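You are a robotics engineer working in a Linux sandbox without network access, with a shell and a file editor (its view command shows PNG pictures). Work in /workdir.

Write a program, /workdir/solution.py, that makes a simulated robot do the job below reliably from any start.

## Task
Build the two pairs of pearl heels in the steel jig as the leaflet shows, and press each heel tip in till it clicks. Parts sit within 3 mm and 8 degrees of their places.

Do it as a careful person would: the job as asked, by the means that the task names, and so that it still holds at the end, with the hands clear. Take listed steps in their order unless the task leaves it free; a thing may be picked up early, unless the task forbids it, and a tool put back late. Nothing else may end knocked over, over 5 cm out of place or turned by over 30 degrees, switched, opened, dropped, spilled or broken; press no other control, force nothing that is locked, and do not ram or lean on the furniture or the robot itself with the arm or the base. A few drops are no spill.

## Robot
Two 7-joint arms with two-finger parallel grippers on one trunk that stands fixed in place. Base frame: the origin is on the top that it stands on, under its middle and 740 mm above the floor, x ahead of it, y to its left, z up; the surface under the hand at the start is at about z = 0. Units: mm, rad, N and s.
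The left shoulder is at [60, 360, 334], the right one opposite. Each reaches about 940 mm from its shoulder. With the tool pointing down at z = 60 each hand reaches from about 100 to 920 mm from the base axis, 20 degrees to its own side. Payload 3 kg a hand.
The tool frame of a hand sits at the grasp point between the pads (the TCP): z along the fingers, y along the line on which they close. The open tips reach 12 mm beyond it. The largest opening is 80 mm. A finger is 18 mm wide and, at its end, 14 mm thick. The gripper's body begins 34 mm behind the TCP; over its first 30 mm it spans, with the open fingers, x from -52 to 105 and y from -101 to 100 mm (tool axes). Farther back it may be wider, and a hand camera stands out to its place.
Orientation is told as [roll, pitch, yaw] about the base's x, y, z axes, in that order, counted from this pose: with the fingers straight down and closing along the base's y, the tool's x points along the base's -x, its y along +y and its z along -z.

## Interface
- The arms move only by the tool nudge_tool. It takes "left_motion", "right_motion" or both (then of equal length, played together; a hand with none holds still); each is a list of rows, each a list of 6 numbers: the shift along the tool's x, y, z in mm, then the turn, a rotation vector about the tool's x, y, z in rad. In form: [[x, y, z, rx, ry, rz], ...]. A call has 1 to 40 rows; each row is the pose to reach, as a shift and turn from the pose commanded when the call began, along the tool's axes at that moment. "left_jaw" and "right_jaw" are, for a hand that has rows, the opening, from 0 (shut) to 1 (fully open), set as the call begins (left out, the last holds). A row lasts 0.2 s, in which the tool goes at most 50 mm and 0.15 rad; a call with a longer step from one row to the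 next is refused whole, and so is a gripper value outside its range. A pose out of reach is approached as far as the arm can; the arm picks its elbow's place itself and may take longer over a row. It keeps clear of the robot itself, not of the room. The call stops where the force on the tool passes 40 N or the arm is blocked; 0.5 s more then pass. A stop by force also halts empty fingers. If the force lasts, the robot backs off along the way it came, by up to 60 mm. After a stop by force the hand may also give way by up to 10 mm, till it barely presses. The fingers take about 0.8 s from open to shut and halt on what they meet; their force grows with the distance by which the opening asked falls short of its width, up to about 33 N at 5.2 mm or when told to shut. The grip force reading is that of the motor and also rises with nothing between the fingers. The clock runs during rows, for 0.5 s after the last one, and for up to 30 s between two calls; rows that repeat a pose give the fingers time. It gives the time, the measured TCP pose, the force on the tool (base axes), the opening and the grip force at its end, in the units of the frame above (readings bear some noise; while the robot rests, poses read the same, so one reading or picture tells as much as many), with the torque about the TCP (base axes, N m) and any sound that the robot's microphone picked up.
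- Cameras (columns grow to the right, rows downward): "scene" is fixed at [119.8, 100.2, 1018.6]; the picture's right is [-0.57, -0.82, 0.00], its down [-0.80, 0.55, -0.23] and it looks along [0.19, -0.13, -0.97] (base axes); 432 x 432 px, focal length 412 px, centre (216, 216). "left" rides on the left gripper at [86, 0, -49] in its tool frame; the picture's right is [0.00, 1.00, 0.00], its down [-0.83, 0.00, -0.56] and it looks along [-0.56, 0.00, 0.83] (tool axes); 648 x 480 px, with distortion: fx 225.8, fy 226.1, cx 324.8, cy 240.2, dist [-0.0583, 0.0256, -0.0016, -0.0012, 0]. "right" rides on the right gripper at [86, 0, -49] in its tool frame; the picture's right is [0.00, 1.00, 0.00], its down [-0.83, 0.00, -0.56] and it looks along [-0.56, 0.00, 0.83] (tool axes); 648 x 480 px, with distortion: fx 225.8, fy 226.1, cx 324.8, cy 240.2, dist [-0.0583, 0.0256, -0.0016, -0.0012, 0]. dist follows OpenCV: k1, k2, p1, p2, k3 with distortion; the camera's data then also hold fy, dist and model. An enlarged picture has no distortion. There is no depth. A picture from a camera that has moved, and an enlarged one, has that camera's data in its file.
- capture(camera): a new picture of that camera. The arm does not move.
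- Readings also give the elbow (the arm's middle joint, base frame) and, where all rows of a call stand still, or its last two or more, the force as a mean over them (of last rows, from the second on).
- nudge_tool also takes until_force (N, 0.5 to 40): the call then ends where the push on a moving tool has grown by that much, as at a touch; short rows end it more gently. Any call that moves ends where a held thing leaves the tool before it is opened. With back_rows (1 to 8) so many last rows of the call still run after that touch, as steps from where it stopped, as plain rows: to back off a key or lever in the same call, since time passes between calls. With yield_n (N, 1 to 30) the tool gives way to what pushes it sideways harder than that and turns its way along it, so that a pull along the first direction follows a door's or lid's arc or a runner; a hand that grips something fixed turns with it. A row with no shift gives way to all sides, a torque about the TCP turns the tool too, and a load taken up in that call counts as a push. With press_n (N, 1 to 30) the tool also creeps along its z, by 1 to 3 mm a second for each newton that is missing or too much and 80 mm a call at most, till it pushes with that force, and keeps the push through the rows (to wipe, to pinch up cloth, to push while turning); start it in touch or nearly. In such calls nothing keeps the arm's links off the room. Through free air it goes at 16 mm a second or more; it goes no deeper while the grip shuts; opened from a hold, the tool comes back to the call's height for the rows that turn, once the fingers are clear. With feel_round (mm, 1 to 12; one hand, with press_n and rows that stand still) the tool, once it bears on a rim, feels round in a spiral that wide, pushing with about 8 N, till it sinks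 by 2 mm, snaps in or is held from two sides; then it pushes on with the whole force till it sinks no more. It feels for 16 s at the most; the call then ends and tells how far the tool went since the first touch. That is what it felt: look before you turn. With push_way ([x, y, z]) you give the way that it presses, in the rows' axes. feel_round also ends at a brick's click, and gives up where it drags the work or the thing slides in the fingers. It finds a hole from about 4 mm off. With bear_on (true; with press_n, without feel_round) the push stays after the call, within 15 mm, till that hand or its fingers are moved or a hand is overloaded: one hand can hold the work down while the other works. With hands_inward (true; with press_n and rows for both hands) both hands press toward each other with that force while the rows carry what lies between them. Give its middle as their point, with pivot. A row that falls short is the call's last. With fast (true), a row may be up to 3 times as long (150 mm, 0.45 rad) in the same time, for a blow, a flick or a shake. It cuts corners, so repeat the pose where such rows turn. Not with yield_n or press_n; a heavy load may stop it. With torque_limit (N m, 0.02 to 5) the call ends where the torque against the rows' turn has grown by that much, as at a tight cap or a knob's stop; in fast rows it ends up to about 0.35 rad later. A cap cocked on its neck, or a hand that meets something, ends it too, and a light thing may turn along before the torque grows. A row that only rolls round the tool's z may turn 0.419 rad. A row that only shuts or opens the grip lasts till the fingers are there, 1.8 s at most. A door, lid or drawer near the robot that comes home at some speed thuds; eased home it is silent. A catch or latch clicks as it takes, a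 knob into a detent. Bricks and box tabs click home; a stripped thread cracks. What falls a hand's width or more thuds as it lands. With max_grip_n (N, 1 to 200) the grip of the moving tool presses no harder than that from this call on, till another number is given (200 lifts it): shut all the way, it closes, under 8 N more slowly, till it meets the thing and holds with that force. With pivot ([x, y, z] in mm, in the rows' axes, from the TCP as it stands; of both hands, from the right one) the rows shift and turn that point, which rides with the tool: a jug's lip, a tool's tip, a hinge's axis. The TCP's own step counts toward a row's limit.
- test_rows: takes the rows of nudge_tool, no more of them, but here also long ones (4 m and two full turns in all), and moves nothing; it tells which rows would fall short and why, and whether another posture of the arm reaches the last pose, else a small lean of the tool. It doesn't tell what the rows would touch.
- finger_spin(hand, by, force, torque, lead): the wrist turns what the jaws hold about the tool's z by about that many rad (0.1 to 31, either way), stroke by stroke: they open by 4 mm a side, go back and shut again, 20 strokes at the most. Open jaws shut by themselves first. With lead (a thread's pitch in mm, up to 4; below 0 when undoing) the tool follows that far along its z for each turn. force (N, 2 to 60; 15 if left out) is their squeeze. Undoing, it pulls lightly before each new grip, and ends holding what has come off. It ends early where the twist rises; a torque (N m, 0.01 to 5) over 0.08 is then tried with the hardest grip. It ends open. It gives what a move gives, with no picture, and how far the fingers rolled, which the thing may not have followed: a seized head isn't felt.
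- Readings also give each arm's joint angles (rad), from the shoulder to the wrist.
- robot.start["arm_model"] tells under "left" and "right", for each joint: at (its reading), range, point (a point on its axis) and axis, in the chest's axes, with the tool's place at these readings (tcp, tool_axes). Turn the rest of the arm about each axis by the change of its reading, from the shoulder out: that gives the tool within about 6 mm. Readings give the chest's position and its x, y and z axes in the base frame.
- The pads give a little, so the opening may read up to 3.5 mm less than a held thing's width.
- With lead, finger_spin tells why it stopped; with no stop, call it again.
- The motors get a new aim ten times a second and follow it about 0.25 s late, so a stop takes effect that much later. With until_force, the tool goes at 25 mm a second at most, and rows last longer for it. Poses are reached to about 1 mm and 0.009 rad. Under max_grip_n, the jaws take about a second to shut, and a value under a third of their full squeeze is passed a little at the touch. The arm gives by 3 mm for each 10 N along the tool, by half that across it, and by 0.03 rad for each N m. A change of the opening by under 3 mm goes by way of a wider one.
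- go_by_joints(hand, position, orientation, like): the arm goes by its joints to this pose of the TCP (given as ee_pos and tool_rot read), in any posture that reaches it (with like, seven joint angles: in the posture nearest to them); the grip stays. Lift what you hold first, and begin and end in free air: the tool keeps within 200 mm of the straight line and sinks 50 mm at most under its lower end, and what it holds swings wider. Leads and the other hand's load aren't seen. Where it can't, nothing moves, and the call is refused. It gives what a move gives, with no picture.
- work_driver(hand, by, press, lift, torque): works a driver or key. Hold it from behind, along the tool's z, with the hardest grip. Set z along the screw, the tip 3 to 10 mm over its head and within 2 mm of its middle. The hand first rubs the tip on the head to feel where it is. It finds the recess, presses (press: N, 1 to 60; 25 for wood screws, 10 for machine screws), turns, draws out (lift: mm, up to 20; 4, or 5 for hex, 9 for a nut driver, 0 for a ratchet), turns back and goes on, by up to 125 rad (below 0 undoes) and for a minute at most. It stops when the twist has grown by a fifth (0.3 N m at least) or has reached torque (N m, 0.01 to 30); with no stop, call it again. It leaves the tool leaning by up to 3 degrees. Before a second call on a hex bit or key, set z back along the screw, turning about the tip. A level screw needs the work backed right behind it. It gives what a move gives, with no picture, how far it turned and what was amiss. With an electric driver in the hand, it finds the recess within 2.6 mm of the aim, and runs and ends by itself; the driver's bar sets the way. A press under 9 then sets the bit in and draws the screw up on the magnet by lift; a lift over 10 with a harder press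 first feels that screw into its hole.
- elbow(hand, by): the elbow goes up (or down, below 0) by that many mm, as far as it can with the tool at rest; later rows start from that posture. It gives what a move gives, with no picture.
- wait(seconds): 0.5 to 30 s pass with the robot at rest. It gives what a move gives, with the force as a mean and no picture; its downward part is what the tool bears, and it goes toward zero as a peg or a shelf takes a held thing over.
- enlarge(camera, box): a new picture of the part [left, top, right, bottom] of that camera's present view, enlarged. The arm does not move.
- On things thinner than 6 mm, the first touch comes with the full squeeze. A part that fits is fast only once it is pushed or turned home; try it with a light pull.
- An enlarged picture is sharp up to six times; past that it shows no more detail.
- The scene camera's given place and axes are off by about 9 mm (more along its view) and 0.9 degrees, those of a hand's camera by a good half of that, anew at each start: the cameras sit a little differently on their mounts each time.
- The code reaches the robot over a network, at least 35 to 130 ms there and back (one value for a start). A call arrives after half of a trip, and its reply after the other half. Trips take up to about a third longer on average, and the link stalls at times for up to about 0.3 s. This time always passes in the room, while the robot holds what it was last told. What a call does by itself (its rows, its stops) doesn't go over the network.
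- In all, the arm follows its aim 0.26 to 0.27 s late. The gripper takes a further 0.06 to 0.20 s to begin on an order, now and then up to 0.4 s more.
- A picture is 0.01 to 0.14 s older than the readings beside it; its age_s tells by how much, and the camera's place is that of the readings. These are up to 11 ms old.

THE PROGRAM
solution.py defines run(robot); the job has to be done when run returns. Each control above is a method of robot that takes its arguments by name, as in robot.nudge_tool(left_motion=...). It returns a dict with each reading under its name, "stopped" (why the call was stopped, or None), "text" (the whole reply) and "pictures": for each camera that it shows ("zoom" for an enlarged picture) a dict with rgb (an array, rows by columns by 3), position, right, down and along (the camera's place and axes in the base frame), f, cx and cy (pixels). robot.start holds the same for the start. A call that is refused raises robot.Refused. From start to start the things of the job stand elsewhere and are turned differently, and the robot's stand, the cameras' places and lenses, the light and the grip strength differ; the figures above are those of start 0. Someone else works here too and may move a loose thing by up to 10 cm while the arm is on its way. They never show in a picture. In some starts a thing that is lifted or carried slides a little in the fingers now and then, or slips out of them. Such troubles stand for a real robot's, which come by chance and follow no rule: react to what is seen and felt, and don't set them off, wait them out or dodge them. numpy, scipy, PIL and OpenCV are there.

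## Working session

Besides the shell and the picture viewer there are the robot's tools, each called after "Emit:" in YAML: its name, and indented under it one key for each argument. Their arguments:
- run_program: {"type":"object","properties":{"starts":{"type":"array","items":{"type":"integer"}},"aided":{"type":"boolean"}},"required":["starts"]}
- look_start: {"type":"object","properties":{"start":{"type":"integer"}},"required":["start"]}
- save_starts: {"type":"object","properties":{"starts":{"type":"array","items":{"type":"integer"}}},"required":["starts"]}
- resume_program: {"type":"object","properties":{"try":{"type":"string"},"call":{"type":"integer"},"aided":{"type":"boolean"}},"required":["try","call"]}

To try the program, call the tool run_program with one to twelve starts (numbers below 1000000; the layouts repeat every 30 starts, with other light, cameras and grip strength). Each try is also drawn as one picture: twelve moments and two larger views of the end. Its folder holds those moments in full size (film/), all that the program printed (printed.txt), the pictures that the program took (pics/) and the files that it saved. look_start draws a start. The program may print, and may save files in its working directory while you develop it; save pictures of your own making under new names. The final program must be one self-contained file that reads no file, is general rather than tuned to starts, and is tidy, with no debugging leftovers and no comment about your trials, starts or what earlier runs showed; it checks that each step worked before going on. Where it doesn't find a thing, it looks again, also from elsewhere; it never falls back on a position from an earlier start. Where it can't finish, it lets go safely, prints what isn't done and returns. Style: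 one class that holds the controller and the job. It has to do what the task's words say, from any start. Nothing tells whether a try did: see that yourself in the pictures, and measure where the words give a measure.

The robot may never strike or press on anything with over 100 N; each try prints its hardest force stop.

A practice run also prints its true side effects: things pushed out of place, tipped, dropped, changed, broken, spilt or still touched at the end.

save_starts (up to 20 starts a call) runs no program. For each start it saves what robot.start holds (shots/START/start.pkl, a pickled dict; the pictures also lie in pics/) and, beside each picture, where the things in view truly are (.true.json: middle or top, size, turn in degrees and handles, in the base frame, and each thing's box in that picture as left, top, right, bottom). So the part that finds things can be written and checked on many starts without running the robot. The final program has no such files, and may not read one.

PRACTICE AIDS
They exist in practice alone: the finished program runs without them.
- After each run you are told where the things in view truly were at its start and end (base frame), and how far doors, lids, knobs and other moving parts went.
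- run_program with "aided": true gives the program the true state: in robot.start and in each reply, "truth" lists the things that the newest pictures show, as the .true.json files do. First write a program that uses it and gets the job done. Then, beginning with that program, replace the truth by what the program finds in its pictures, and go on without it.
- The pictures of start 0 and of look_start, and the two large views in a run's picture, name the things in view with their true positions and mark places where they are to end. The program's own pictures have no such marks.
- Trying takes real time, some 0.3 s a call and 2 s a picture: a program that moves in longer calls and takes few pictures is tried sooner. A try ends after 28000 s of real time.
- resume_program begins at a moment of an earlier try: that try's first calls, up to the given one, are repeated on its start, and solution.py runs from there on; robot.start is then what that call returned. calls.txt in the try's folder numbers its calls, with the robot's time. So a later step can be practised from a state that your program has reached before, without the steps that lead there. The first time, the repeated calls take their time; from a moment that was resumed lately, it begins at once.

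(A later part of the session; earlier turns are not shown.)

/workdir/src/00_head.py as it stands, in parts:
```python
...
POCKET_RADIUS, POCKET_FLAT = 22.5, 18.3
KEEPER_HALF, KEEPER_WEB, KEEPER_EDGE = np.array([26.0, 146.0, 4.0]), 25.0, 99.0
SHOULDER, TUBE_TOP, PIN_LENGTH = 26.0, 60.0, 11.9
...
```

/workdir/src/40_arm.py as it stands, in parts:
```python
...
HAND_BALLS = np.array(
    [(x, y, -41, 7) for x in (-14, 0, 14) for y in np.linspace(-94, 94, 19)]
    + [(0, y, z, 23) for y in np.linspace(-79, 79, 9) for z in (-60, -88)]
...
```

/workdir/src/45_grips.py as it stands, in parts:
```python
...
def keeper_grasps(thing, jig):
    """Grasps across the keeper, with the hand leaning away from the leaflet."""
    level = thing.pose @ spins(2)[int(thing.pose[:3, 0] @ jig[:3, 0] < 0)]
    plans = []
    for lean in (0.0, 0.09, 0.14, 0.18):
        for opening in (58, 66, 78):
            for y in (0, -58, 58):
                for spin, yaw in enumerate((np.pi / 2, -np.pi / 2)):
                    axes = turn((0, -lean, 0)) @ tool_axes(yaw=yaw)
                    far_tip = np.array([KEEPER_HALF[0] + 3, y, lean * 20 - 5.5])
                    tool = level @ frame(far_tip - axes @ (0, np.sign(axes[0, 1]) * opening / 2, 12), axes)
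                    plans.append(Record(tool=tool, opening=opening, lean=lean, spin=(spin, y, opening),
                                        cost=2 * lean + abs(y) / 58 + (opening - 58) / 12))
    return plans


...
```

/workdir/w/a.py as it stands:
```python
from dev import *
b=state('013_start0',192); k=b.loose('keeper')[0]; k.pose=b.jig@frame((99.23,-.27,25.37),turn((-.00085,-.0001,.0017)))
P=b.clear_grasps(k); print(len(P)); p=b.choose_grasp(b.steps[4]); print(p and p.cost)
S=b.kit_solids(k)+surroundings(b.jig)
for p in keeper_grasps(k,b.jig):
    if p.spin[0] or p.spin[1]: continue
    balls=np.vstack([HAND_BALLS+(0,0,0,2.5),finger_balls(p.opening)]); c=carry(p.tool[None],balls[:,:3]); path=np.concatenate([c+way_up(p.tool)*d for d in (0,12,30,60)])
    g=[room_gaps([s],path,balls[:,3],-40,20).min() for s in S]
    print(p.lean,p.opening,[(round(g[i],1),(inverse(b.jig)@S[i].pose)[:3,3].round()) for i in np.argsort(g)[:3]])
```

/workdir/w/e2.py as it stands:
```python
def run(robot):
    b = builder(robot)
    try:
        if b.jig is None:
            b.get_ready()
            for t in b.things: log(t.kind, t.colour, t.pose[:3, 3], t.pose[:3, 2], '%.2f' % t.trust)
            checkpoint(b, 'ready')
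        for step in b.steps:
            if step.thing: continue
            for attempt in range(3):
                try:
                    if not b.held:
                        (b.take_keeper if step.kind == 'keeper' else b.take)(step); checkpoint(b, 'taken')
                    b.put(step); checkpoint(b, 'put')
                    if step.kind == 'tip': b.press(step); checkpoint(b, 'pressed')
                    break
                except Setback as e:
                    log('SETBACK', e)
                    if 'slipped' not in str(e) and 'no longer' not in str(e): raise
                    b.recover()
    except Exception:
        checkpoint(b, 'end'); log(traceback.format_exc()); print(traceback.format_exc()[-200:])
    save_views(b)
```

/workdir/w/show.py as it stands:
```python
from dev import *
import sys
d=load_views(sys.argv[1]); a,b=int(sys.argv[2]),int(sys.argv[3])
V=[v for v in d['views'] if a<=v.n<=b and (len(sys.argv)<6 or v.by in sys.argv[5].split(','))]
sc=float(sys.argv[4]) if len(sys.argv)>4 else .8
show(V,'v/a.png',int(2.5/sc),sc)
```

View /workdir/v/a.png

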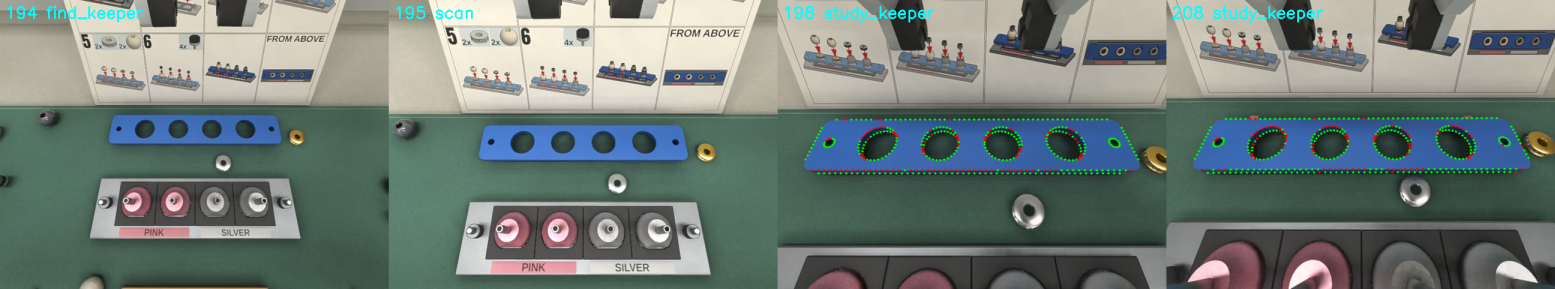

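```bash
cd /workdir && python - <<'E'
p='src/40_arm.py'; s=open(p).read()
s=s.replace("    [(x, y, -41, 7) for x in (-14, 0, 14) for y in np.linspace(-94, 94, 19)]","    [(x * (1 - 0.3 * (abs(y) > 90)), y, -41, 7) for x in (-14, 0, 14) for y in np.linspace(-94, 94, 19)]")
open(p,'w').write(s)
p='src/45_grips.py'; s=open(p).read()
s=s.replace("for lean in (0.0, 0.09, 0.14, 0.18):","for lean in (0.0, 0.06, 0.09, 0.12, 0.15):").replace("for opening in (58, 66, 78):","for opening in (58, 62, 66):")
open(p,'w').write(s)
p='src/00_head.py'; s=open(p).read()
s=s.replace("25.0, 99.0","25.0, 98.5")
open(p,'w').write(s)
E
export OMP_NUM_THREADS=1; ./py w/a.py | cut -c1-200 | sed 's/np.float64//g;s/array//g'; ./mk.sh w/spy.py w/e2.py && ./py w/res.py 013_start0 192
```

```text
12
2.5043747141754173
0.0 58 [((-6.3), ([224., -14., 132.])), ((6.0), ([  0., -29.,  63.])), ((6.8), ([ 0., 29., 63.]))]
0.0 62 [((-4.5), ([224., -14., 132.])), ((5.6), ([  0., -29.,  63.])), ((6.4), ([ 0., 29., 63.]))]
0.0 66 [((-2.6), ([224., -14., 132.])), ((5.2), ([  0., -29.,  63.])), ((5.8), ([ 0., 29., 63.]))]
0.06 58 [((-1.5), ([224., -14., 132.])), ((4.1), ([  0., -29.,  63.])), ((4.7), ([ 0., 29., 63.]))]
0.06 62 [((0.3), ([224., -14., 132.])), ((3.2), ([  0., -29.,  63.])), ((3.8), ([ 0., 29., 63.]))]
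0.06 66 [((2.1), ([224., -14., 132.])), ((2.3), ([  0., -29.,  63.])), ((3.0), ([ 0., 29., 63.]))]
0.09 58 [((0.9), ([224., -14., 132.])), ((2.7), ([  0., -29.,  63.])), ((3.4), ([ 0., 29., 63.]))]
0.09 62 [((1.9), ([  0., -29.,  63.])), ((2.5), ([ 0., 29., 63.])), ((2.7), ([224., -14., 132.]))]
0.09 66 [((1.1), ([  0., -29.,  63.])), ((1.8), ([ 0., 29., 63.])), ((4.5), ([224., -14., 132.]))]
0.12 58 [((1.7), ([  0., -29.,  63.])), ((2.4), ([ 0., 29., 63.])), ((3.4), ([224., -14., 132.]))]
0.12 62 [((1.0), ([  0., -29.,  63.])), ((1.7), ([ 0., 29., 63.])), ((5.2), ([224., -14., 132.]))]
0.12 66 [((0.3), ([  0., -29.,  63.])), ((1.1), ([ 0., 29., 63.])), ((5.9), ([  0., -29.,  43.]))]
0.15 58 [((1.1), ([  0., -29.,  63.])), ((1.8), ([ 0., 29., 63.])), ((3.3), ([  0., -29.,  43.]))]
0.15 62 [((0.4), ([  0., -29.,  63.])), ((1.1), ([ 0., 29., 63.])), ((3.1), ([  0., -29.,  43.]))]
0.15 66 [((-0.1), ([  0., -29.,  63.])), ((0.6), ([ 0., 29., 63.])), ((2.9), ([  0., -29.,  43.]))]
1844 solution.py
```

Emit:
resume_program:
  try: "013_start0"
  call: 192

```text
start 0: the program ran to its end; ended at 1084 s after 467 calls; force stops 0; side effects: none; picture: runs/015_start0/film.png
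truly, at the start (base frame, mm): keeper plate middle [466.0, 4.0, 25.0], turned -90.0 degrees; pink heel block middle [182.0, 105.0, 39.0], turned -4.0 degrees; gold crystal ring middle [456.0, -176.0, 13.0], turned -65.0 degrees; white pearl middle [460.0, 362.0, 22.0], turned -112.0 degrees; pink heel block middle [316.0, -363.0, 39.0], turned -67.0 degrees; gold crystal ring middle [233.0, 319.0, 13.0], turned -46.0 degrees; white pearl middle [249.0, 136.0, 22.0], turned -73.0 degrees; silver heel block middle [270.0, -279.0, 43.0], turned -47.0 degrees; silver crystal ring middle [138.0, -12.0, 4.0], turned 174.0 degrees; grey pearl middle [372.0, -314.0, 22.0], turned 0.0 degrees; silver heel block middle [190.0, 285.0, 39.0], turned -3.0 degrees; silver crystal ring middle [411.0, -43.0, 13.0], turned -114.0 degrees; grey pearl middle [489.0, 272.0, 22.0], turned -122.0 degrees; heel tip middle [336.0, 327.0, 21.0], turned -26.0 degrees; heel tip middle [380.0, 307.0, 21.0], turned 134.0 degrees; heel tip middle [161.0, -210.0, 12.0], turned 9.0 degrees
truly, at the end (base frame, mm): keeper plate middle [351.0, 3.0, 38.0], turned -90.0 degrees; pink heel block middle [354.0, 33.0, 49.0], turned -84.0 degrees; gold crystal ring middle [351.0, 91.0, 49.0], turned -35.0 degrees; white pearl middle [352.0, 33.0, 66.0], turned 72.0 degrees; pink heel block middle [354.0, 91.0, 49.0], turned -90.0 degrees; gold crystal ring middle [352.0, 33.0, 49.0], turned 15.0 degrees; white pearl middle [352.0, 91.0, 66.0], turned -89.0 degrees; silver heel block middle [353.0, -25.0, 49.0], turned -90.0 degrees; silver crystal ring middle [351.0, -83.0, 75.0], turned -166.0 degrees; grey pearl middle [351.0, -83.0, 58.0], turned 33.0 degrees; silver heel block middle [354.0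, -83.0, 49.0], turned -85.0 degrees; silver crystal ring middle [351.0, -26.0, 75.0], turned -99.0 degrees; grey pearl middle [351.0, -26.0, 58.0], turned -123.0 degrees; heel tip middle [351.0, -83.0, 80.0], turned -67.0 degrees; heel tip middle [351.0, -25.0, 80.0], turned 95.0 degrees; heel tip middle [352.0, 33.0, 80.0], turned -67.0 degrees
```

```bash
cd /workdir && cut -c1-220 runs/015_start0/log.txt | tail -n +14 | head -120
```

```text
  207 nu r t 357 [449.3, 5.2, 143.4] [0.002, -0.002, 0.0] F [0.5, 0.5, -0.4] w 44.2 0.1   
keeper [98.37 -0.33 25.26] [-0.45 -0.19 -1.47] 0.6953313139441251
keeper plan 2.414001198622114 58 [97.4  -0.33 30.91] [ 0.09 -0.   -1.  ]
  209 go r t 361 [438.1, 4.0, 140.5] [-0.092, -0.002, 1.571] F [0.3, 0.0, -0.4] w 44.2 0.0   
  210 nu r t 362 [437.9, 4.1, 140.5] [-0.094, -0.002, 1.571] F [0.3, 0.2, -0.2] w 58.1 0.1 {'right_jaw': 0.72}  
keeper [98.3  -0.5  25.35] [-0.09 -0.08 -0.15] 0.6385607468219271
  212 nu r t 365 [445.2, 3.5, 52.6] [-0.091, 0.0, 1.571] F [0.4, 0.6, 0.0] w 58.1 0.0   
  213 nu r t 367 [447.7, 3.8, 46.1] [-0.091, 0.0, 1.571] F [-0.9, -0.1, -0.7] w 58.1 0.1 {'until_force': 8}  
  214 nu r t 368 [447.8, 3.8, 37.1] [-0.091, 0.0, 1.571] F [0.3, 0.4, 0.2] w 58.1 0.1 {'until_force': 8}  
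  215 nu r t 370 [449.0, 3.9, 30.8] [-0.091, 0.0, 1.571] F [-0.7, 0.1, 0.3] w 58.1 0.1 {'until_force': 5}  
at [ 0.92  0.2  -0.2 ]
  216 nu r t 371 [448.5, 3.4, 30.7] [-0.093, 0.002, 1.571] F [0.1, -0.9, -0.1] w 51.5 32.6 {'right_jaw': 0.0}  
  217 nu r t 374 [439.2, 4.0, 141.0] [-0.091, 0.002, 1.571] F [0.2, 0.6, -1.7] w 51.8 33.1   
== CHECKPOINT 217 taken cpu 5
  218 nu r t 375 [349.8, 5.2, 120.1] [-0.093, 0.0, 1.571] F [0.4, 0.0, -1.2] w 51.8 33.5   
load keeper share 0.54 [-0.31  0.21  6.08] d [0.   0.21 0.71] turn [-2.22 -0.14 -0.51]
  220 nu r t 377 [349.9, 5.2, 120.6] [-0.093, 0.0, 1.571] F [-0.3, 0.6, -1.6] w 51.8 33.0   
  221 nu r t 378 [350.3, 4.2, 70.7] [-0.093, 0.0, 1.571] F [-0.8, 0.6, -1.2] w 51.8 33.3   
load keeper share 0.60 [-0.26  0.26  6.04] d [ 0.05  0.05 -0.04] turn [ 5.62 -0.81  0.77]
  223 nu r t 380 [350.3, 4.5, 67.1] [-0.093, 0.0, 1.571] F [-0.1, -1.1, -1.2] w 51.8 32.8   
  224 nu r t 381 [351.6, 3.7, 63.6] [-0.093, 0.0, 1.571] F [-0.4, -0.2, -1.3] w 51.8 33.2 {'until_force': 8}  
  225 nu r t 382 [349.9, 3.4, 60.8] [-0.093, 0.0, 1.571] F [-0.6, 0.1, -1.0] w 51.8 33.2 {'until_force': 8}  
  226 nu r t 383 [351.4, 3.6, 58.3] [-0.093, 0.0, 1.571] F [-0.5, 0.1, -0.8] w 51.8 33.6 {'until_force': 8}  
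short [ 0.98 -0.29 14.26]
  227 nu r t 385 [350.0, 4.5, 51.1] [-0.093, 0.0, 1.571] F [0.6, 0.1, -0.6] w 51.8 33.0 {'until_force': 4}  
short [-0.42  0.61  7.06]
short [-0.42  0.61  7.06]
  228 nu r t 386 [349.6, 3.8, 43.9] [-0.093, 0.002, 1.571] F [1.5, 0.6, 1.1] w 51.8 32.6 {'until_force': 7}  
short [-0.82 -0.11 -0.14]
  229 nu r t 387 [349.6, 3.7, 43.8] [-0.091, 0.002, 1.571] F [-0.1, 0.0, 0.4] w 60.8 0.1 {'right_jaw': 0.76}  
  230 nu r t 390 [349.6, 4.0, 143.2] [-0.091, 0.002, 1.569] F [0.0, -1.3, -0.1] w 60.8 0.1   
placed keeper share 0.50 [-0.85 -0.81  0.98] [-6.25 -5.45 -2.53]
  232 nu r t 391 [349.6, 4.1, 149.6] [-0.093, 0.002, 1.571] F [0.5, -0.1, 0.5] w 60.8 0.0   
== CHECKPOINT 232 put cpu 6
  233 go r t 394 [456.3, -175.8, 131.8] [0.002, 0.002, 0.684] F [0.1, 0.0, 0.3] w 60.8 0.1   
  238 nu r t 406 [456.4, -175.8, 131.7] [-0.002, 0.002, 0.501] F [0.4, 0.4, 0.3] w 60.8 0.0   
  240 nu r t 408 [456.9, -175.1, 66.2] [0.0, 0.003, 0.503] F [0.0, 0.0, 0.6] w 38.6 0.1 {'right_jaw': 0.49}  
take ring gold trust 0.83 share 0.76 [ 455.74 -175.7    13.01] [-0.34 -0.27  1.05] [0. 0. 1.] cost 1.52
  242 nu r t 409 [455.9, -175.9, 44.3] [0.0, 0.003, 0.503] F [-0.4, 0.1, 1.0] w 38.6 0.1   
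  243 nu r t 411 [455.3, -175.5, 36.9] [-0.002, 0.001, 0.503] F [0.9, -0.3, -0.2] w 38.6 0.0 {'until_force': 8}  
  244 nu r t 412 [454.9, -175.8, 30.5] [-0.002, 0.003, 0.503] F [0.0, 1.0, 0.4] w 38.6 0.0 {'until_force': 8}  
  245 nu r t 413 [454.7, -175.8, 23.6] [-0.002, 0.003, 0.503] F [0.2, -0.4, -0.1] w 38.6 0.1 {'until_force': 5}  
at [-0.71  0.16  0.54]
  246 nu r t 414 [454.7, -175.8, 23.7] [-0.002, 0.001, 0.504] F [0.8, -0.1, 0.6] w 23.8 32.9 {'right_jaw': 0.0}  
  247 nu r t 417 [455.2, -175.8, 133.3] [-0.002, 0.003, 0.504] F [0.5, 0.1, -0.8] w 23.8 33.3   
== CHECKPOINT 247 taken cpu 19
  248 go r t 419 [350.3, 91.0, 123.6] [-0.002, -0.002, 1.024] F [-0.5, 0.5, 0.6] w 23.8 32.6   
load ring share 0.70 [ 0.06  0.2  10.15] d [0.62 0.2  0.5 ] turn [  1.27 -21.12  -4.48]
  250 nu r t 420 [351.1, 90.5, 124.3] [-0.002, 0.021, 1.022] F [-0.6, -0.4, 0.2] w 23.8 33.2   
  251 nu r t 421 [351.6, 91.6, 109.1] [-0.002, 0.021, 1.022] F [-0.3, -0.5, 0.2] w 23.8 32.8   
load ring share 0.69 [ 0.01  0.22 10.19] d [-0.05  0.02  0.04] turn [-1.13 -0.51 -5.61]
base keeper share 0.59 [-0.97 -0.14 -0.12]
seat share 0.66 [0.77 0.01 0.  ]
  254 nu r t 423 [351.9, 91.4, 105.3] [-0.002, 0.021, 1.022] F [0.0, -0.2, -0.4] w 23.8 33.3   
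  255 nu r t 424 [349.9, 91.2, 101.7] [-0.002, 0.021, 1.022] F [0.9, 0.5, -0.4] w 23.8 33.1 {'until_force': 8}  
  256 nu r t 425 [350.4, 89.8, 98.0] [-0.002, 0.021, 1.022] F [-0.8, -0.5, 0.5] w 23.8 32.9 {'until_force': 8}  
  257 nu r t 426 [350.8, 90.7, 95.8] [-0.002, 0.021, 1.022] F [-0.4, -0.7, -0.4] w 23.8 33.0 {'until_force': 8}  
short [ 0.02 -0.26 36.18]
  258 nu r t 428 [350.6, 90.4, 87.8] [-0.002, 0.021, 1.022] F [0.3, -0.4, 0.0] w 23.8 33.1 {'until_force': 4}  
short [-0.18 -0.56 28.18]
short [-0.18 -0.56 28.18]
  259 nu r t 431 [350.3, 91.1, 59.9] [-0.002, 0.021, 1.022] F [-0.4, -0.3, 0.6] w 23.8 32.5 {'until_force': 7} stopped in row 12 (right hand): FORCE 
short [-0.48  0.14  0.28]
  260 nu r t 433 [350.1, 90.7, 59.9] [-0.002, 0.021, 1.022] F [0.4, 0.7, 0.0] w 33.7 0.0 {'right_jaw': 0.42}  
  261 nu r t 434 [350.2, 90.6, 105.8] [-0.002, 0.019, 1.022] F [-1.0, 0.2, -0.1] w 33.7 0.1   
placed ring share 0.70 [-0.22  0.13 -0.27] [-2.86 -2.52  0.  ]
  263 nu r t 436 [350.4, 90.5, 149.1] [-0.002, 0.019, 1.022] F [0.0, -0.8, -0.3] w 33.7 0.2   
== CHECKPOINT 263 put cpu 20
  264 go r t 440 [232.6, 320.0, 133.5] [-0.002, -0.26, 2.922] F [-0.3, -0.2, -0.8] w 33.7 0.1   
  271 nu r t 458 [233.1, 319.7, 133.8] [-0.003, -0.26, 2.843] F [0.0, -0.1, 0.5] w 33.7 0.0   
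  273 nu r t 460 [232.6, 319.3, 68.1] [-0.002, -0.262, 2.843] F [-1.7, 0.3, 0.3] w 38.5 0.0 {'right_jaw': 0.49}  
take ring gold trust 0.81 share 0.76 [232.82 319.31  13.01] [-0.01 -0.1   0.12] [-0.  0.  1.] cost 3.26
  275 nu r t 461 [231.8, 318.3, 46.7] [-0.003, -0.262, 2.845] F [1.5, 0.7, 0.5] w 38.5 0.0   
  276 nu r t 463 [233.3, 319.9, 38.0] [-0.002, -0.262, 2.845] F [0.6, 0.1, 0.3] w 38.5 0.1 {'until_force': 8}  
  277 nu r t 464 [233.0, 319.8, 29.9] [-0.002, -0.26, 2.845] F [-0.3, -0.1, -0.6] w 38.5 0.1 {'until_force': 8}  
  278 nu r t 466 [233.1, 319.9, 23.5] [-0.002, -0.262, 2.843] F [0.2, 0.0, -0.6] w 38.5 0.0 {'until_force': 5}  
at [ 0.46  0.64 -0.55]
  279 nu r t 467 [233.1, 319.9, 23.4] [-0.002, -0.26, 2.843] F [1.0, 0.0, -0.5] w 23.4 33.3 {'right_jaw': 0.0}  
  280 nu r t 469 [233.8, 319.4, 133.3] [-0.002, -0.262, 2.843] F [-0.2, -0.4, -0.5] w 23.4 33.1   
== CHECKPOINT 280 taken cpu 38
  281 go r t 472 [305.9, 175.9, 188.5] [0.089, -0.147, -2.86] F [0.7, 0.0, -0.2] w 23.4 32.9   
  282 go r t 473 [350.8, 32.8, 124.3] [0.002, -0.264, -2.397] F [-0.1, 0.5, 0.1] w 23.4 32.7   
load ring share 0.78 [3.8  0.19 9.18] d [ 1.23  0.19 -0.76] turn [ -6.3  -36.09 -50.64]
  284 nu r t 475 [349.8, 31.9, 124.1] [0.0, -0.224, -2.447] F [-0.1, -0.3, -0.4] w 23.4 33.1   
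  285 nu r t 476 [349.6, 31.5, 107.9] [0.002, -0.224, -2.445] F [-0.5, -0.6, -0.3] w 23.4 32.8   
load ring share 0.75 [4.05 0.21 9.03] d [ 0.25  0.01 -0.15] turn [-1.18  1.79  2.11]
base keeper share 0.58 [-0.44 -0.17 -0.16]
seat share 0.68 [ 1.42  0.4  -0.  ]
  288 nu r t 477 [349.9, 31.7, 103.6] [0.002, -0.224, -2.445] F [0.5, -0.1, -1.0] w 23.4 32.9   
  289 nu r t 478 [350.6, 32.7, 101.5] [0.002, -0.224, -2.445] F [0.2, -0.4, 1.2] w 23.4 32.9 {'until_force': 8}  
  290 nu r t 479 [349.8, 33.6, 99.1] [0.002, -0.224, -2.445] F [-0.7, 0.3, -0.7] w 23.4 33.0 {'until_force': 8}  
  291 nu r t 480 [350.6, 32.8, 96.2] [0.002, -0.224, -2.445] F [-0.2, -0.2, -0.6] w 23.4 33.6 {'until_force': 8}  
short [ 0.54  0.49 37.1 ]
  292 nu r t 482 [349.6, 32.8, 87.9] [0.002, -0.224, -2.445] F [0.9, 0.8, -0.3] w 23.4 33.3 {'until_force': 4}  
short [-0.46  0.49 28.8 ]
short [-0.46  0.49 28.8 ]
  293 nu r t 486 [350.4, 32.3, 59.6] [0.0, -0.224, -2.445] F [0.2, -0.8, 3.8] w 23.4 33.2 {'until_force': 7}  
short [0.32 0.01 0.5 ]
  294 nu r t 487 [350.0, 31.7, 57.4] [0.0, -0.224, -2.445] F [-0.4, -0.4, -0.1] w 33.5 0.0 {'right_jaw': 0.42}  
  295 nu r t 488 [350.0, 32.3, 103.0] [0.0, -0.224, -2.445] F [0.5, 0.0, 0.4] w 33.5 0.1   
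placed ring share 0.68 [ 0.2  -0.61 -0.39] [ 1.75 -3.46 -0.  ]
  297 nu r t 490 [349.3, 32.4, 149.7] [0.0, -0.221, -2.445] F [-0.4, -0.2, 0.6] w 33.5 0.1   
== CHECKPOINT 297 put cpu 40
  298 go r t 498 [489.2, 273.0, 131.9] [0.0, 0.0, -2.892] F [-0.5, 0.2, -0.9] w 33.5 0.1   
  305 nu r t 516 [488.8, 271.9, 132.0] [0.0, 0.002, -2.892] F [0.1, 0.3, -0.1] w 33.5 0.0   
  307 nu r t 517 [488.5, 273.6, 66.9] [0.0, 0.002, -2.892] F [0.4, 0.0, -0.1] w 43.5 0.2 {'right_jaw': 0.55}  
take pearl grey trust 0.60 share 0.65 [488.69 272.21  21.94] [-0.01 -0.   -0.04] [-0.  0.  1.] cost 0.78
  309 nu r t 519 [488.4, 272.1, 44.4] [0.0, 0.002, -2.892] F [0.4, -1.3, 0.4] w 43.5 0.1   
  310 nu r t 521 [488.0, 272.1, 35.2] [0.0, 0.002, -2.892] F [-0.3, 0.1, -0.6] w 43.5 0.1 {'until_force': 8}  
  311 nu r t 522 [489.6, 272.7, 28.6] [0.0, 0.002, -2.892] F [-0.2, -0.2, 0.5] w 43.5 0.0 {'until_force': 8}  
  312 nu r t 523 [489.4, 272.5, 21.2] [0.0, 0.002, -2.892] F [-1.1, -0.6, 0.6] w 43.5 0.0 {'until_force': 5}  
at [ 0.72  0.3  -0.7 ]
  313 nu r t 524 [489.4, 272.5, 21.3] [0.0, 0.002, -2.892] F [0.0, 0.3, -0.2] w 28.7 32.7 {'right_jaw': 0.0}  
  314 nu r t 527 [489.7, 270.9, 131.9] [0.0, 0.0, -2.892] F [-0.3, -0.9, -1.0] w 28.7 33.1   
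== CHECKPOINT 314 taken cpu 62
  315 go r t 530 [445.3, 136.6, 218.0] [0.0, 0.002, -2.892] F [-0.4, -1.1, 0.3] w 28.7 33.3   
  316 go r t 532 [352.4, -24.9, 123.0] [0.0, 0.002, -2.892] F [1.0, -0.3, -0.3] w 28.7 32.5   
load pearl share 0.77 [-0.6   0.19 -0.66] d [ 0.17  0.19 -0.06] turn [4.34 7.79 1.79]
  318 nu r t 533 [351.2, -24.1, 122.5] [0.005, -0.005, -2.892] F [0.2, -0.4, -0.1] w 28.7 32.7   
  319 nu r t 534 [350.8, -25.2, 106.9] [0.005, -0.005, -2.892] F [0.9, 0.4, -0.8] w 28.7 32.8   
```

```bash
cd /workdir && grep -E "^(take|placed|SETBACK|seat|touch|Trace)|feel_round" runs/015_start0/log.txt | cut -c1-330 | tail -n +7; grep -n "CHECKPOINT" runs/015_start0/log.txt | tail -14 | tr '\n' ';'; awk '/^take tip/{c++} c==1' runs/015_start0/log.txt | grep -vE "^(left|right|chest)" | cut -c1-250
```

```text
placed ring share 0.68 [ 0.2  -0.61 -0.39] [ 1.75 -3.46 -0.  ]
take pearl grey trust 0.60 share 0.65 [488.69 272.21  21.94] [-0.01 -0.   -0.04] [-0.  0.  1.] cost 0.78
seat share 0.70 [ 1.31  0.47 -0.  ]
placed pearl share 0.46 [-1.82 -1.35 -2.4 ] [-2.76 18.69  0.01]
take pearl grey trust 0.58 share 0.63 [ 371.89 -313.86   22.06] [0.12 0.   0.21] [ 0. -0.  1.] cost 1.58
seat share 0.74 [ 1.21  0.17 -0.  ]
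placed pearl share 0.46 [-0.65 -1.17 -2.05] [-21.54  13.46  -0.01]
take pearl white trust 0.82 share 0.56 [248.48 136.34  22.07] [-0.15 -0.2  -0.51] [-0. -0.  1.] cost 0.53
seat share 0.64 [ 0.94  0.19 -0.  ]
placed pearl share 0.77 [ 0.63 -0.9  -0.74] [ 2.94 -3.36 -0.  ]
take pearl white trust 0.73 share 0.67 [459.92 362.21  21.81] [0.08 0.08 0.61] [ 0. -0.  1.] cost 1.19
seat share 0.65 [ 0.46 -0.27 -0.  ]
placed pearl share 0.80 [ 0.31 -1.   -0.24] [-2.82  0.46  0.  ]
take ring silver trust 0.84 share 0.59 [410.94 -42.99  12.9 ] [-0.24  0.01  0.46] [0. 0. 1.] cost 1.75
seat share 0.66 [0.38 0.25 0.  ]
placed ring share 0.74 [-0.26 -0.23 -0.21] [-2.55 -0.23 -0.  ]
take ring silver trust 0.64 share 0.51 [137.84 -11.29   3.78] [0.13 0.08 0.27] [-0. -0.  1.] cost 1.82
seat share 0.53 [ 0.97  0.29 -0.  ]
placed ring share 0.58 [ 1.11  0.56 -0.04] [ 4.71 23.53  0.02]
take tip black trust 0.80 share 0.60 [ 328.74 -294.64   26.38] [0.28 0.18 0.77] [ 0. -0.  1.] cost 1.23
seat share 0.81 [ 1.08  0.12 -0.  ]
placed tip share 0.80 [-0.2   0.13  5.39] [ -9.47 -14.22   0.04]
touch [-0.1   0.49  5.5 ]
take tip black trust 0.77 share 0.42 [ 160.83 -209.28   17.27] [-0.01 -0.03  0.01] [ 0. -0.  1.] cost 1.57
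seat share 0.62 [ 0.79 -0.53 -0.  ]
  556 nu l t 904 [355.5, 30.6, 102.7] [0.0, -0.272, 2.367] F [-1.5, 0.3, 5.9] w 16.5 33.1 {'press_n': 6, 'feel_round': 3}  {'the left tool went since the first touch': [1.6, 1.0, 0.3]}
seat share 0.59 [ 0.92 -0.09 -0.  ]
  565 nu l t 928 [358.5, 32.7, 98.0] [0.005, -0.284, 2.328] F [-3.7, 1.0, 6.4] w 16.5 33.1 {'press_n': 6, 'feel_round': 3}  {'the left tool went since the first touch': [4.2, 2.6, -4.3]}
placed tip share 0.78 [0.52 0.47 4.01] [-14.15 -30.93  -0.  ]
touch [-0.82 -0.06  3.9 ]
take tip black trust 0.77 share 0.66 [380.   307.45  26.31] [ 0.14 -0.08  0.3 ] [-0.  0.  1.] cost 1.68
seat share 0.61 [-0.06 -0.82 -0.  ]
placed tip share 0.76 [ 0.63 -0.09  6.1 ] [-8.    2.56  0.  ]
touch [ 0.25 -0.26  6.1 ]
take tip black trust 0.76 share 0.70 [335.71 327.36  26.34] [-0.44 -0.07 -0.64] [-0. -0.  1.] cost 2.42
seat share 0.68 [ 0.42 -0.58 -0.  ]
  645 nu l t 1060 [350.4, -84.1, 96.6] [-0.018, -0.278, 2.412] F [1.6, -1.7, 6.2] w 16.7 33.1 {'press_n': 6, 'feel_round': 3}  {'the left tool went since the first touch': [-3.6, 1.8, -5.1]}
placed tip share 0.74 [ 1.25 -0.37  3.95] [19.81 18.7   0.01]
touch [ 1.53 -0.46  4.3 ]
301:== CHECKPOINT 473 taken cpu 138;323:== CHECKPOINT 489 put cpu 139;335:== CHECKPOINT 504 taken cpu 156;357:== CHECKPOINT 520 put cpu 157;432:== CHECKPOINT 529 pressed cpu 157;444:== CHECKPOINT 544 taken cpu 168;482:== CHECKPOINT 570 put cpu 170;557:== CHECKPOINT 579 pressed cpu 170;569:== CHECKPOINT 595 taken cpu 184;591:== CHECKPOINT 611 put cpu 185;665:== CHECKPOINT 620 pressed cpu 185;677:== CHECKPOINT 633 taken cpu 189;701:== CHECKPOINT 650 put cpu 189;775:== CHECKPOINT 659 pressed cpu 190;take tip black trust 0.80 share 0.60 [ 328.74 -294.64   26.38] [0.28 0.18 0.77] [ 0. -0.  1.] cost 1.23
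  499 nu l t 805 [330.0, -293.4, 51.2] [0.004, -0.002, -2.634] F [0.7, -0.4, -0.2] w 31.7 0.1   
  500 nu l t 806 [327.4, -295.5, 44.2] [0.002, -0.004, -2.632] F [-0.2, -0.2, 0.2] w 31.7 0.0 {'until_force': 8}  
  501 nu l t 807 [328.8, -295.0, 38.8] [0.002, -0.002, -2.634] F [0.4, 0.9, 0.1] w 31.7 0.0 {'until_force': 8}  
  502 nu l t 809 [329.4, -294.3, 30.7] [0.002, -0.002, -2.634] F [0.1, 0.9, -0.1] w 31.7 0.1 {'until_force': 5}  
at [0.38 0.17 0.56]
  503 nu l t 810 [329.4, -294.3, 30.8] [0.004, -0.002, -2.634] F [0.8, -0.5, 0.1] w 16.9 33.0 {'left_jaw': 0.0}  
  504 nu l t 813 [328.5, -294.6, 140.6] [0.002, -0.002, -2.634] F [0.2, -1.0, -0.1] w 16.9 33.2   
== CHECKPOINT 504 taken cpu 156
  505 go l t 816 [350.4, 91.4, 131.1] [0.002, -0.002, -2.636] F [-0.7, 0.2, 0.2] w 16.9 32.9   
load tip share 0.84 [-1.84 -0.17  4.85] d [-1.43 -0.17  1.19] turn [ -2.76   8.1  257.29]
  507 nu l t 817 [352.7, 91.6, 132.1] [-0.002, -0.014, -2.638] F [0.2, 0.7, 0.7] w 16.9 33.2   
  508 nu l t 818 [353.0, 91.5, 117.3] [-0.002, -0.014, -2.638] F [0.1, 0.6, -0.1] w 16.9 32.5   
load tip share 0.81 [-2.06 -0.17  4.98] d [-0.23 -0.    0.13] turn [  1.22   0.13 -95.82]
base keeper share 0.46 [-0.39 -0.12 -0.05]
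seat share 0.81 [ 1.08  0.12 -0.  ]
  511 nu l t 819 [353.1, 92.6, 112.7] [0.005, -0.01, -2.637] F [0.4, 0.1, 0.0] w 16.9 32.7   
  512 nu l t 820 [354.5, 91.9, 110.0] [0.003, -0.01, -2.635] F [-0.4, -0.4, 0.3] w 16.9 32.6 {'until_force': 8}  
  513 nu l t 821 [352.7, 91.8, 107.9] [0.005, -0.01, -2.637] F [-0.5, -0.2, -0.4] w 16.9 33.6 {'until_force': 8}  
  514 nu l t 822 [353.4, 92.7, 104.7] [0.005, -0.01, -2.635] F [0.1, -0.5, -0.5] w 16.9 33.0 {'until_force': 8}  
short [ 0.13  0.74 14.49]
  515 nu l t 825 [352.7, 91.1, 98.5] [0.003, -0.01, -2.637] F [-0.3, 0.5, -0.1] w 16.9 32.8 {'until_force': 4} stopped in row 7 (left hand): FORCE 
short [-0.59 -0.81  8.29]
short [-0.59 -0.81  8.29]
  516 nu l t 826 [352.7, 91.2, 95.5] [0.003, -0.01, -2.637] F [0.6, 0.2, -0.9] w 16.9 32.8 {'until_force': 7} stopped in row 4 (left hand): FORCE 
short [-0.59 -0.71  5.29]
  517 nu l t 827 [352.8, 91.1, 96.0] [0.005, -0.01, -2.637] F [0.0, -0.3, 0.2] w 26.6 0.1 {'left_jaw': 0.34}  
  518 nu l t 829 [353.2, 92.1, 141.9] [0.005, -0.01, -2.635] F [0.0, 0.4, 0.1] w 26.6 0.0   
placed tip share 0.80 [-0.2   0.13  5.39] [ -9.47 -14.22   0.04]
  520 nu l t 830 [353.7, 91.8, 151.2] [0.005, -0.01, -2.637] F [1.0, -0.4, -0.5] w 26.6 0.1   
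== CHECKPOINT 520 put cpu 157
  521 go l t 831 [350.7, 90.9, 148.3] [0.0, -0.004, -2.62] F [-0.2, 1.0, 0.2] w 26.6 0.0   
  522 nu l t 832 [350.7, 90.9, 148.2] [0.0, -0.004, -2.62] F [0.7, 0.3, 0.1] w 0.0 26.1 {'left_jaw': 0.0}  
  523 nu l t 833 [351.4, 90.5, 123.4] [0.0, -0.004, -2.618] F [0.1, 0.2, 0.5] w 0.0 25.3   
  524 nu l t 835 [350.1, 92.1, 118.3] [0.0, -0.004, -2.62] F [-0.6, 0.0, 0.2] w 0.0 25.7 {'until_force': 8}  
  525 nu l t 837 [350.6, 91.5, 108.8] [0.0, -0.004, -2.62] F [-0.7, -0.1, 2.3] w 0.0 25.2 {'until_force': 3} stopped in row 10 (left hand): FORCE 
touch [-0.1   0.49  5.5 ]
  526 nu l t 839 [350.4, 90.9, 108.8] [0.002, 0.0, -2.618] F [0.9, -0.1, -0.1] w 0.0 25.7 {'until_force': 10} stopped in row 5 (left hand): FORCE 
press 10 [-0.3  -0.11  5.5 ] t: 838.9
stopped in row 5 (left hand): the force on the tool changed by as much as was asked; the commanded pose now lies on the row's line, as far along as the tool got
  527 nu l t 843 [350.4, 90.5, 103.7] [0.002, 0.0, -2.618] F [0.5, -0.2, 2.1] w 0.0 25.3 {'until_force': 20} stopped in row 15 (left hand): FORCE {'heard': 'snap'}
press 20 [-0.3  -0.51  0.4 ] t: 842.6
heard: snap
stopped in row 15 (left hand): the force on the tool changed by as much as was asked; the commanded pose now lies on the row's line, as far along as the tool got
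  528 nu l t 846 [350.6, 90.7, 103.6] [0.002, 0.0, -2.618] F [-0.3, -0.7, 2.9] w 0.0 25.4 {'until_force': 30} stopped in row 13 (left hand): FORCE 
press 30 [-0.1  -0.31  0.3 ] t: 846.0
stopped in row 13 (left hand): the force on the tool changed by as much as was asked; the commanded pose now lies on the row's line, as far along as the tool got
  529 nu l t 848 [348.9, 91.8, 147.4] [-0.005, -0.004, -2.618] F [-0.3, 0.0, -0.6] w 0.0 26.1   
== CHECKPOINT 529 pressed cpu 157
  530 go l t 855 [160.8, -208.7, 132.4] [0.001, -0.26, -1.822] F [-0.9, -0.7, 0.0] w 0.0 25.7   
  535 go l t 864 [162.5, -208.1, 132.9] [-0.002, -0.26, -2.623] F [-1.1, 0.2, 0.0] w 0.0 25.6   
  537 nu l t 865 [163.2, -209.0, 68.2] [-0.002, -0.26, -2.623] F [-0.4, -0.8, -0.8] w 32.1 0.1 {'left_jaw': 0.4}  
```

View /workdir/runs/015_start0/film.png

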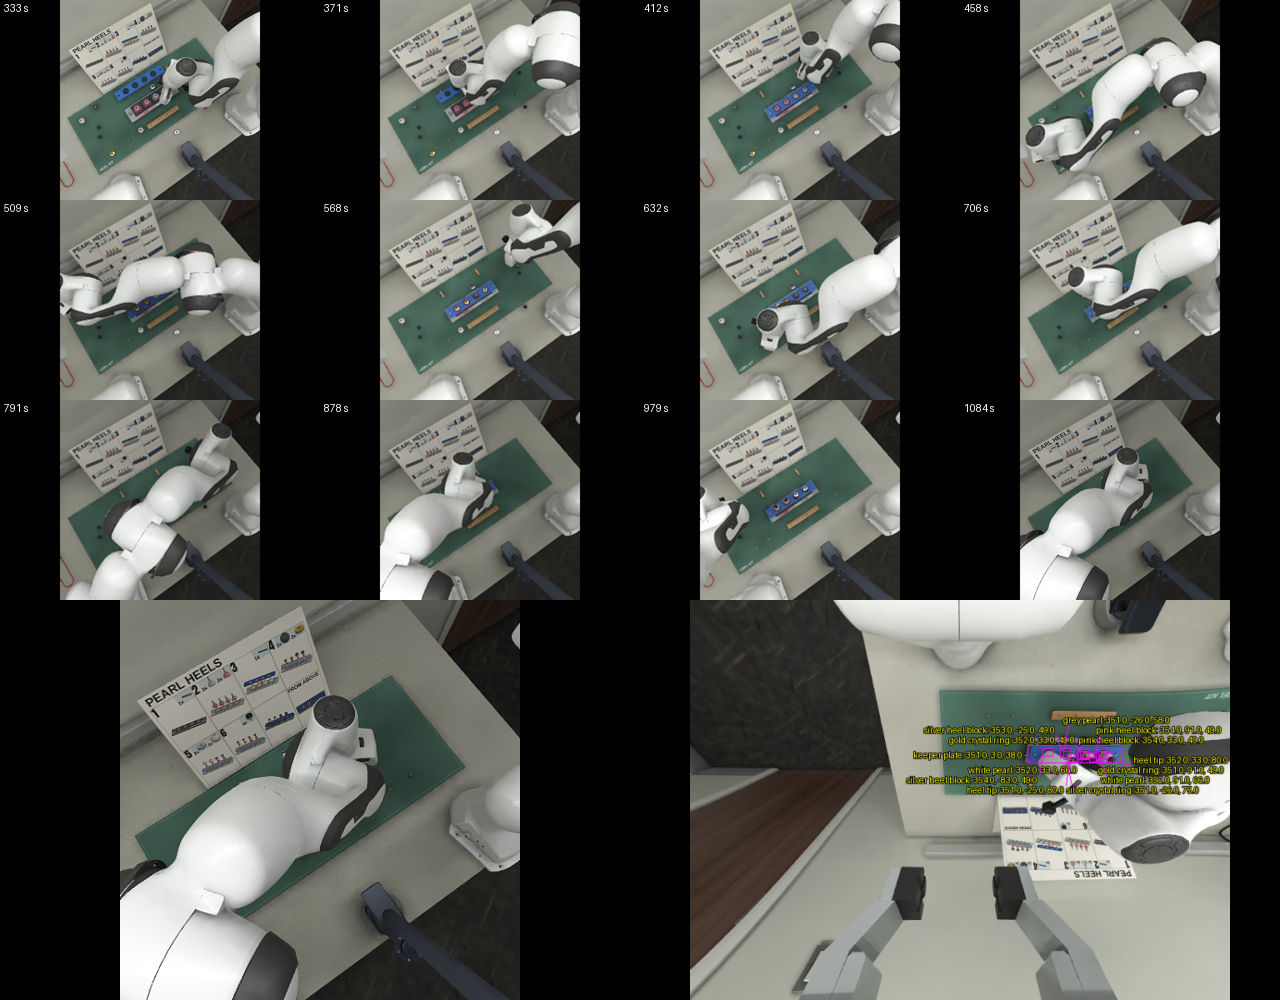

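```bash
cd /workdir; grep -E "^(press|touch)|'heard'" runs/015_start0/log.txt | cut -c1-60,150-260 | tr '\n' ';' | cut -c1-1500; echo; sed -n '445,482p' runs/015_start0/log.txt | cut -c1-200 | grep -vE "^  5(4[5-9]|5[0-3]|6[0-2]) "; sed -n '678,700p' runs/015_start0/log.txt | cut -c1-200 | grep -vE "^  6(3[5-9]|4[0-2]) "; export OMP_NUM_THREADS=1; ./py w/show.py 015_start0 547 572 0.55
```

```text
touch [-0.1   0.49  5.5 ];press 10 [-0.3  -0.11  5.5 ] t: 838.9;  527 nu l t 843 [350.4, 90.5, 103.7] [0.002, 0.0, -2.618] Feard': 'snap'};press 20 [-0.3  -0.51  0.4 ] t: 842.6;press 30 [-0.1  -0.31  0.3 ] t: 846.0;touch [-0.82 -0.06  3.9 ];press 10 [-0.82 -0.16  3.9 ] t: 943.4;  577 nu l t 947 [349.9, 32.9, 103.7] [0.0, -0.004, 2.614] Fard': 'snap'};press 20 [-0.82 -0.26  0.4 ] t: 946.7;press 30 [-1.52  0.04  0.3 ] t: 950.0;touch [ 0.25 -0.26  6.1 ];press 10 [ 0.65 -0.86  5.2 ] t: 1004.9;  618 nu l t 1009 [351.2, -26.2, 103.5] [0.0, 0.002, 2.618] heard': 'snap'};press 20 [ 0.45 -1.36  0.2 ] t: 1009.0;press 30 [ 0.95 -1.26 -0.1 ] t: 1012.2;touch [ 1.53 -0.46  4.3 ];press 10 [ 1.13 -1.26  4.2 ] t: 1075.1;  657 nu l t 1078 [352.0, -84.8, 103.3] [0.0, -0.002, 2.618]'heard': 'snap'};press 20 [ 1.23 -1.96 -0.  ] t: 1078.4;press 30 [ 2.23 -1.56 -0.1 ] t: 1081.7;

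load tip share 0.79 [-0.89 -0.17  6.73] d [-1.26 -0.17  0.49] turn [-1.04 13.12 -5.41]
load tip share 0.80 [-0.96 -0.19  6.78] d [-0.07 -0.01  0.05] turn [-0.57  0.28  4.02]
base keeper share 0.52 [-0.08 -0.39  0.18]
seat share 0.62 [ 0.79 -0.53 -0.  ]
  554 nu l t 885 [353.1, 30.1, 106.2] [-0.002, -0.272, 2.349] F [-0.5, -0.4, 0.0] w 16.5 33.6 {'until_force': 8}  
short [-0.1  -0.07 14.44]
  555 nu l t 887 [354.2, 29.4, 102.7] [-0.002, -0.274, 2.349] F [0.3, -0.4, 0.7] w 16.5 32.9 {'until_force': 4} stopped in row 5 (left hand): FORCE 
short [ 0.96 -0.73 10.95]
  556 nu l t 904 [355.5, 30.6, 102.7] [0.0, -0.272, 2.367] F [-1.5, 0.3, 5.9] w 16.5 33.1 {'press_n': 6, 'feel_round': 3}  {'the left tool went since the first touch': [1.6, 1.0, 0.3]}
short [ 2.23  0.37 10.94]
short [ 2.23  0.37 10.94]
  557 nu l t 905 [353.3, 31.1, 116.2] [-0.009, -0.274, 2.332] F [0.2, -1.1, 0.1] w 16.5 33.3   
load tip share 0.78 [-1.   -0.19  6.79] d [-0.04 -0.01  0.01] turn [-11.73   0.41 -52.13]
base keeper share 0.47 [ 0.43 -0.48  0.15]
seat share 0.59 [ 0.92 -0.09 -0.  ]
  563 nu l t 910 [354.1, 30.6, 107.1] [0.0, -0.272, 2.33] F [-0.1, 0.9, 0.1] w 16.5 32.9 {'until_force': 8}  
short [ 0.28  0.15 15.38]
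  564 nu l t 911 [354.2, 30.3, 102.7] [0.0, -0.272, 2.33] F [0.9, -0.8, -0.2] w 16.5 33.4 {'until_force': 4} stopped in row 6 (left hand): FORCE 
short [ 0.38 -0.15 10.98]
  565 nu l t 928 [358.5, 32.7, 98.0] [0.005, -0.284, 2.328] F [-3.7, 1.0, 6.4] w 16.5 33.1 {'press_n': 6, 'feel_round': 3}  {'the left tool went since the first touch': [4.2, 2.6, -4.3]}
short [4.4  2.38 6.31]
short [4.4  2.38 6.31]
  566 nu l t 930 [358.6, 32.4, 97.0] [0.005, -0.284, 2.328] F [-1.3, 0.4, -1.6] w 16.5 33.1 {'until_force': 7} stopped in row 3 (left hand): FORCE 
short [4.5  2.08 5.31]
  567 nu l t 931 [359.6, 32.6, 97.6] [0.005, -0.284, 2.328] F [-0.1, -0.4, 0.4] w 26.8 0.2 {'left_jaw': 0.34}  
  568 nu l t 933 [359.9, 33.8, 143.3] [0.005, -0.283, 2.328] F [0.4, -0.1, 0.1] w 26.7 0.0   
placed tip share 0.78 [0.52 0.47 4.01] [-14.15 -30.93  -0.  ]
  570 nu l t 934 [360.9, 33.5, 150.8] [0.005, -0.283, 2.328] F [0.1, 0.1, -0.7] w 26.7 0.0   
== CHECKPOINT 570 put cpu 170
  634 go l t 1035 [351.3, -84.7, 133.5] [0.0, -0.265, 2.354] F [0.5, -0.5, 0.1] w 16.7 32.8   
load tip share 0.77 [-0.91 -0.1   6.01] d [-0.96 -0.1  -0.08] turn [ 4.64 13.17 55.63]
load tip share 0.75 [-0.83 -0.13  5.96] d [ 0.08 -0.02 -0.05] turn [ -7.77   0.2  -13.85]
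base keeper share 0.46 [ 0.94  0.35 -0.1 ]
seat share 0.68 [ 0.42 -0.58 -0.  ]
  643 nu l t 1042 [353.7, -85.0, 104.8] [-0.009, -0.276, 2.407] F [-0.2, -0.1, -0.7] w 16.7 33.1 {'until_force': 8}  
short [-0.16 -0.2  14.09]
  644 nu l t 1043 [354.1, -85.3, 102.0] [-0.009, -0.276, 2.407] F [0.2, -0.8, 0.1] w 16.7 32.7 {'until_force': 4} stopped in row 4 (left hand): FORCE 
short [ 0.24 -0.5  11.29]
  645 nu l t 1060 [350.4, -84.1, 96.6] [-0.018, -0.278, 2.412] F [1.6, -1.7, 6.2] w 16.7 33.1 {'press_n': 6, 'feel_round': 3}  {'the left tool went since the first touch': [-3.6, 1.8, -5.1]}
short [-3.36  0.87  5.9 ]
short [-3.36  0.87  5.9 ]
  646 nu l t 1062 [350.5, -83.1, 95.4] [-0.019, -0.281, 2.412] F [1.6, -0.2, 0.1] w 16.7 32.9 {'until_force': 7} stopped in row 3 (left hand): FORCE 
short [-3.3   1.93  4.71]
  647 nu l t 1063 [349.6, -82.8, 95.2] [-0.019, -0.281, 2.412] F [0.7, 0.1, 0.4] w 27.0 0.0 {'left_jaw': 0.34}  
  648 nu l t 1064 [348.9, -83.9, 140.8] [-0.019, -0.281, 2.412] F [0.8, -0.2, -0.3] w 27.0 0.0   
placed tip share 0.74 [ 1.25 -0.37  3.95] [19.81 18.7   0.01]
  650 nu l t 1066 [348.9, -83.8, 150.8] [-0.019, -0.281, 2.412] F [0.3, 0.0, 0.6] w 27.0 0.1   
```

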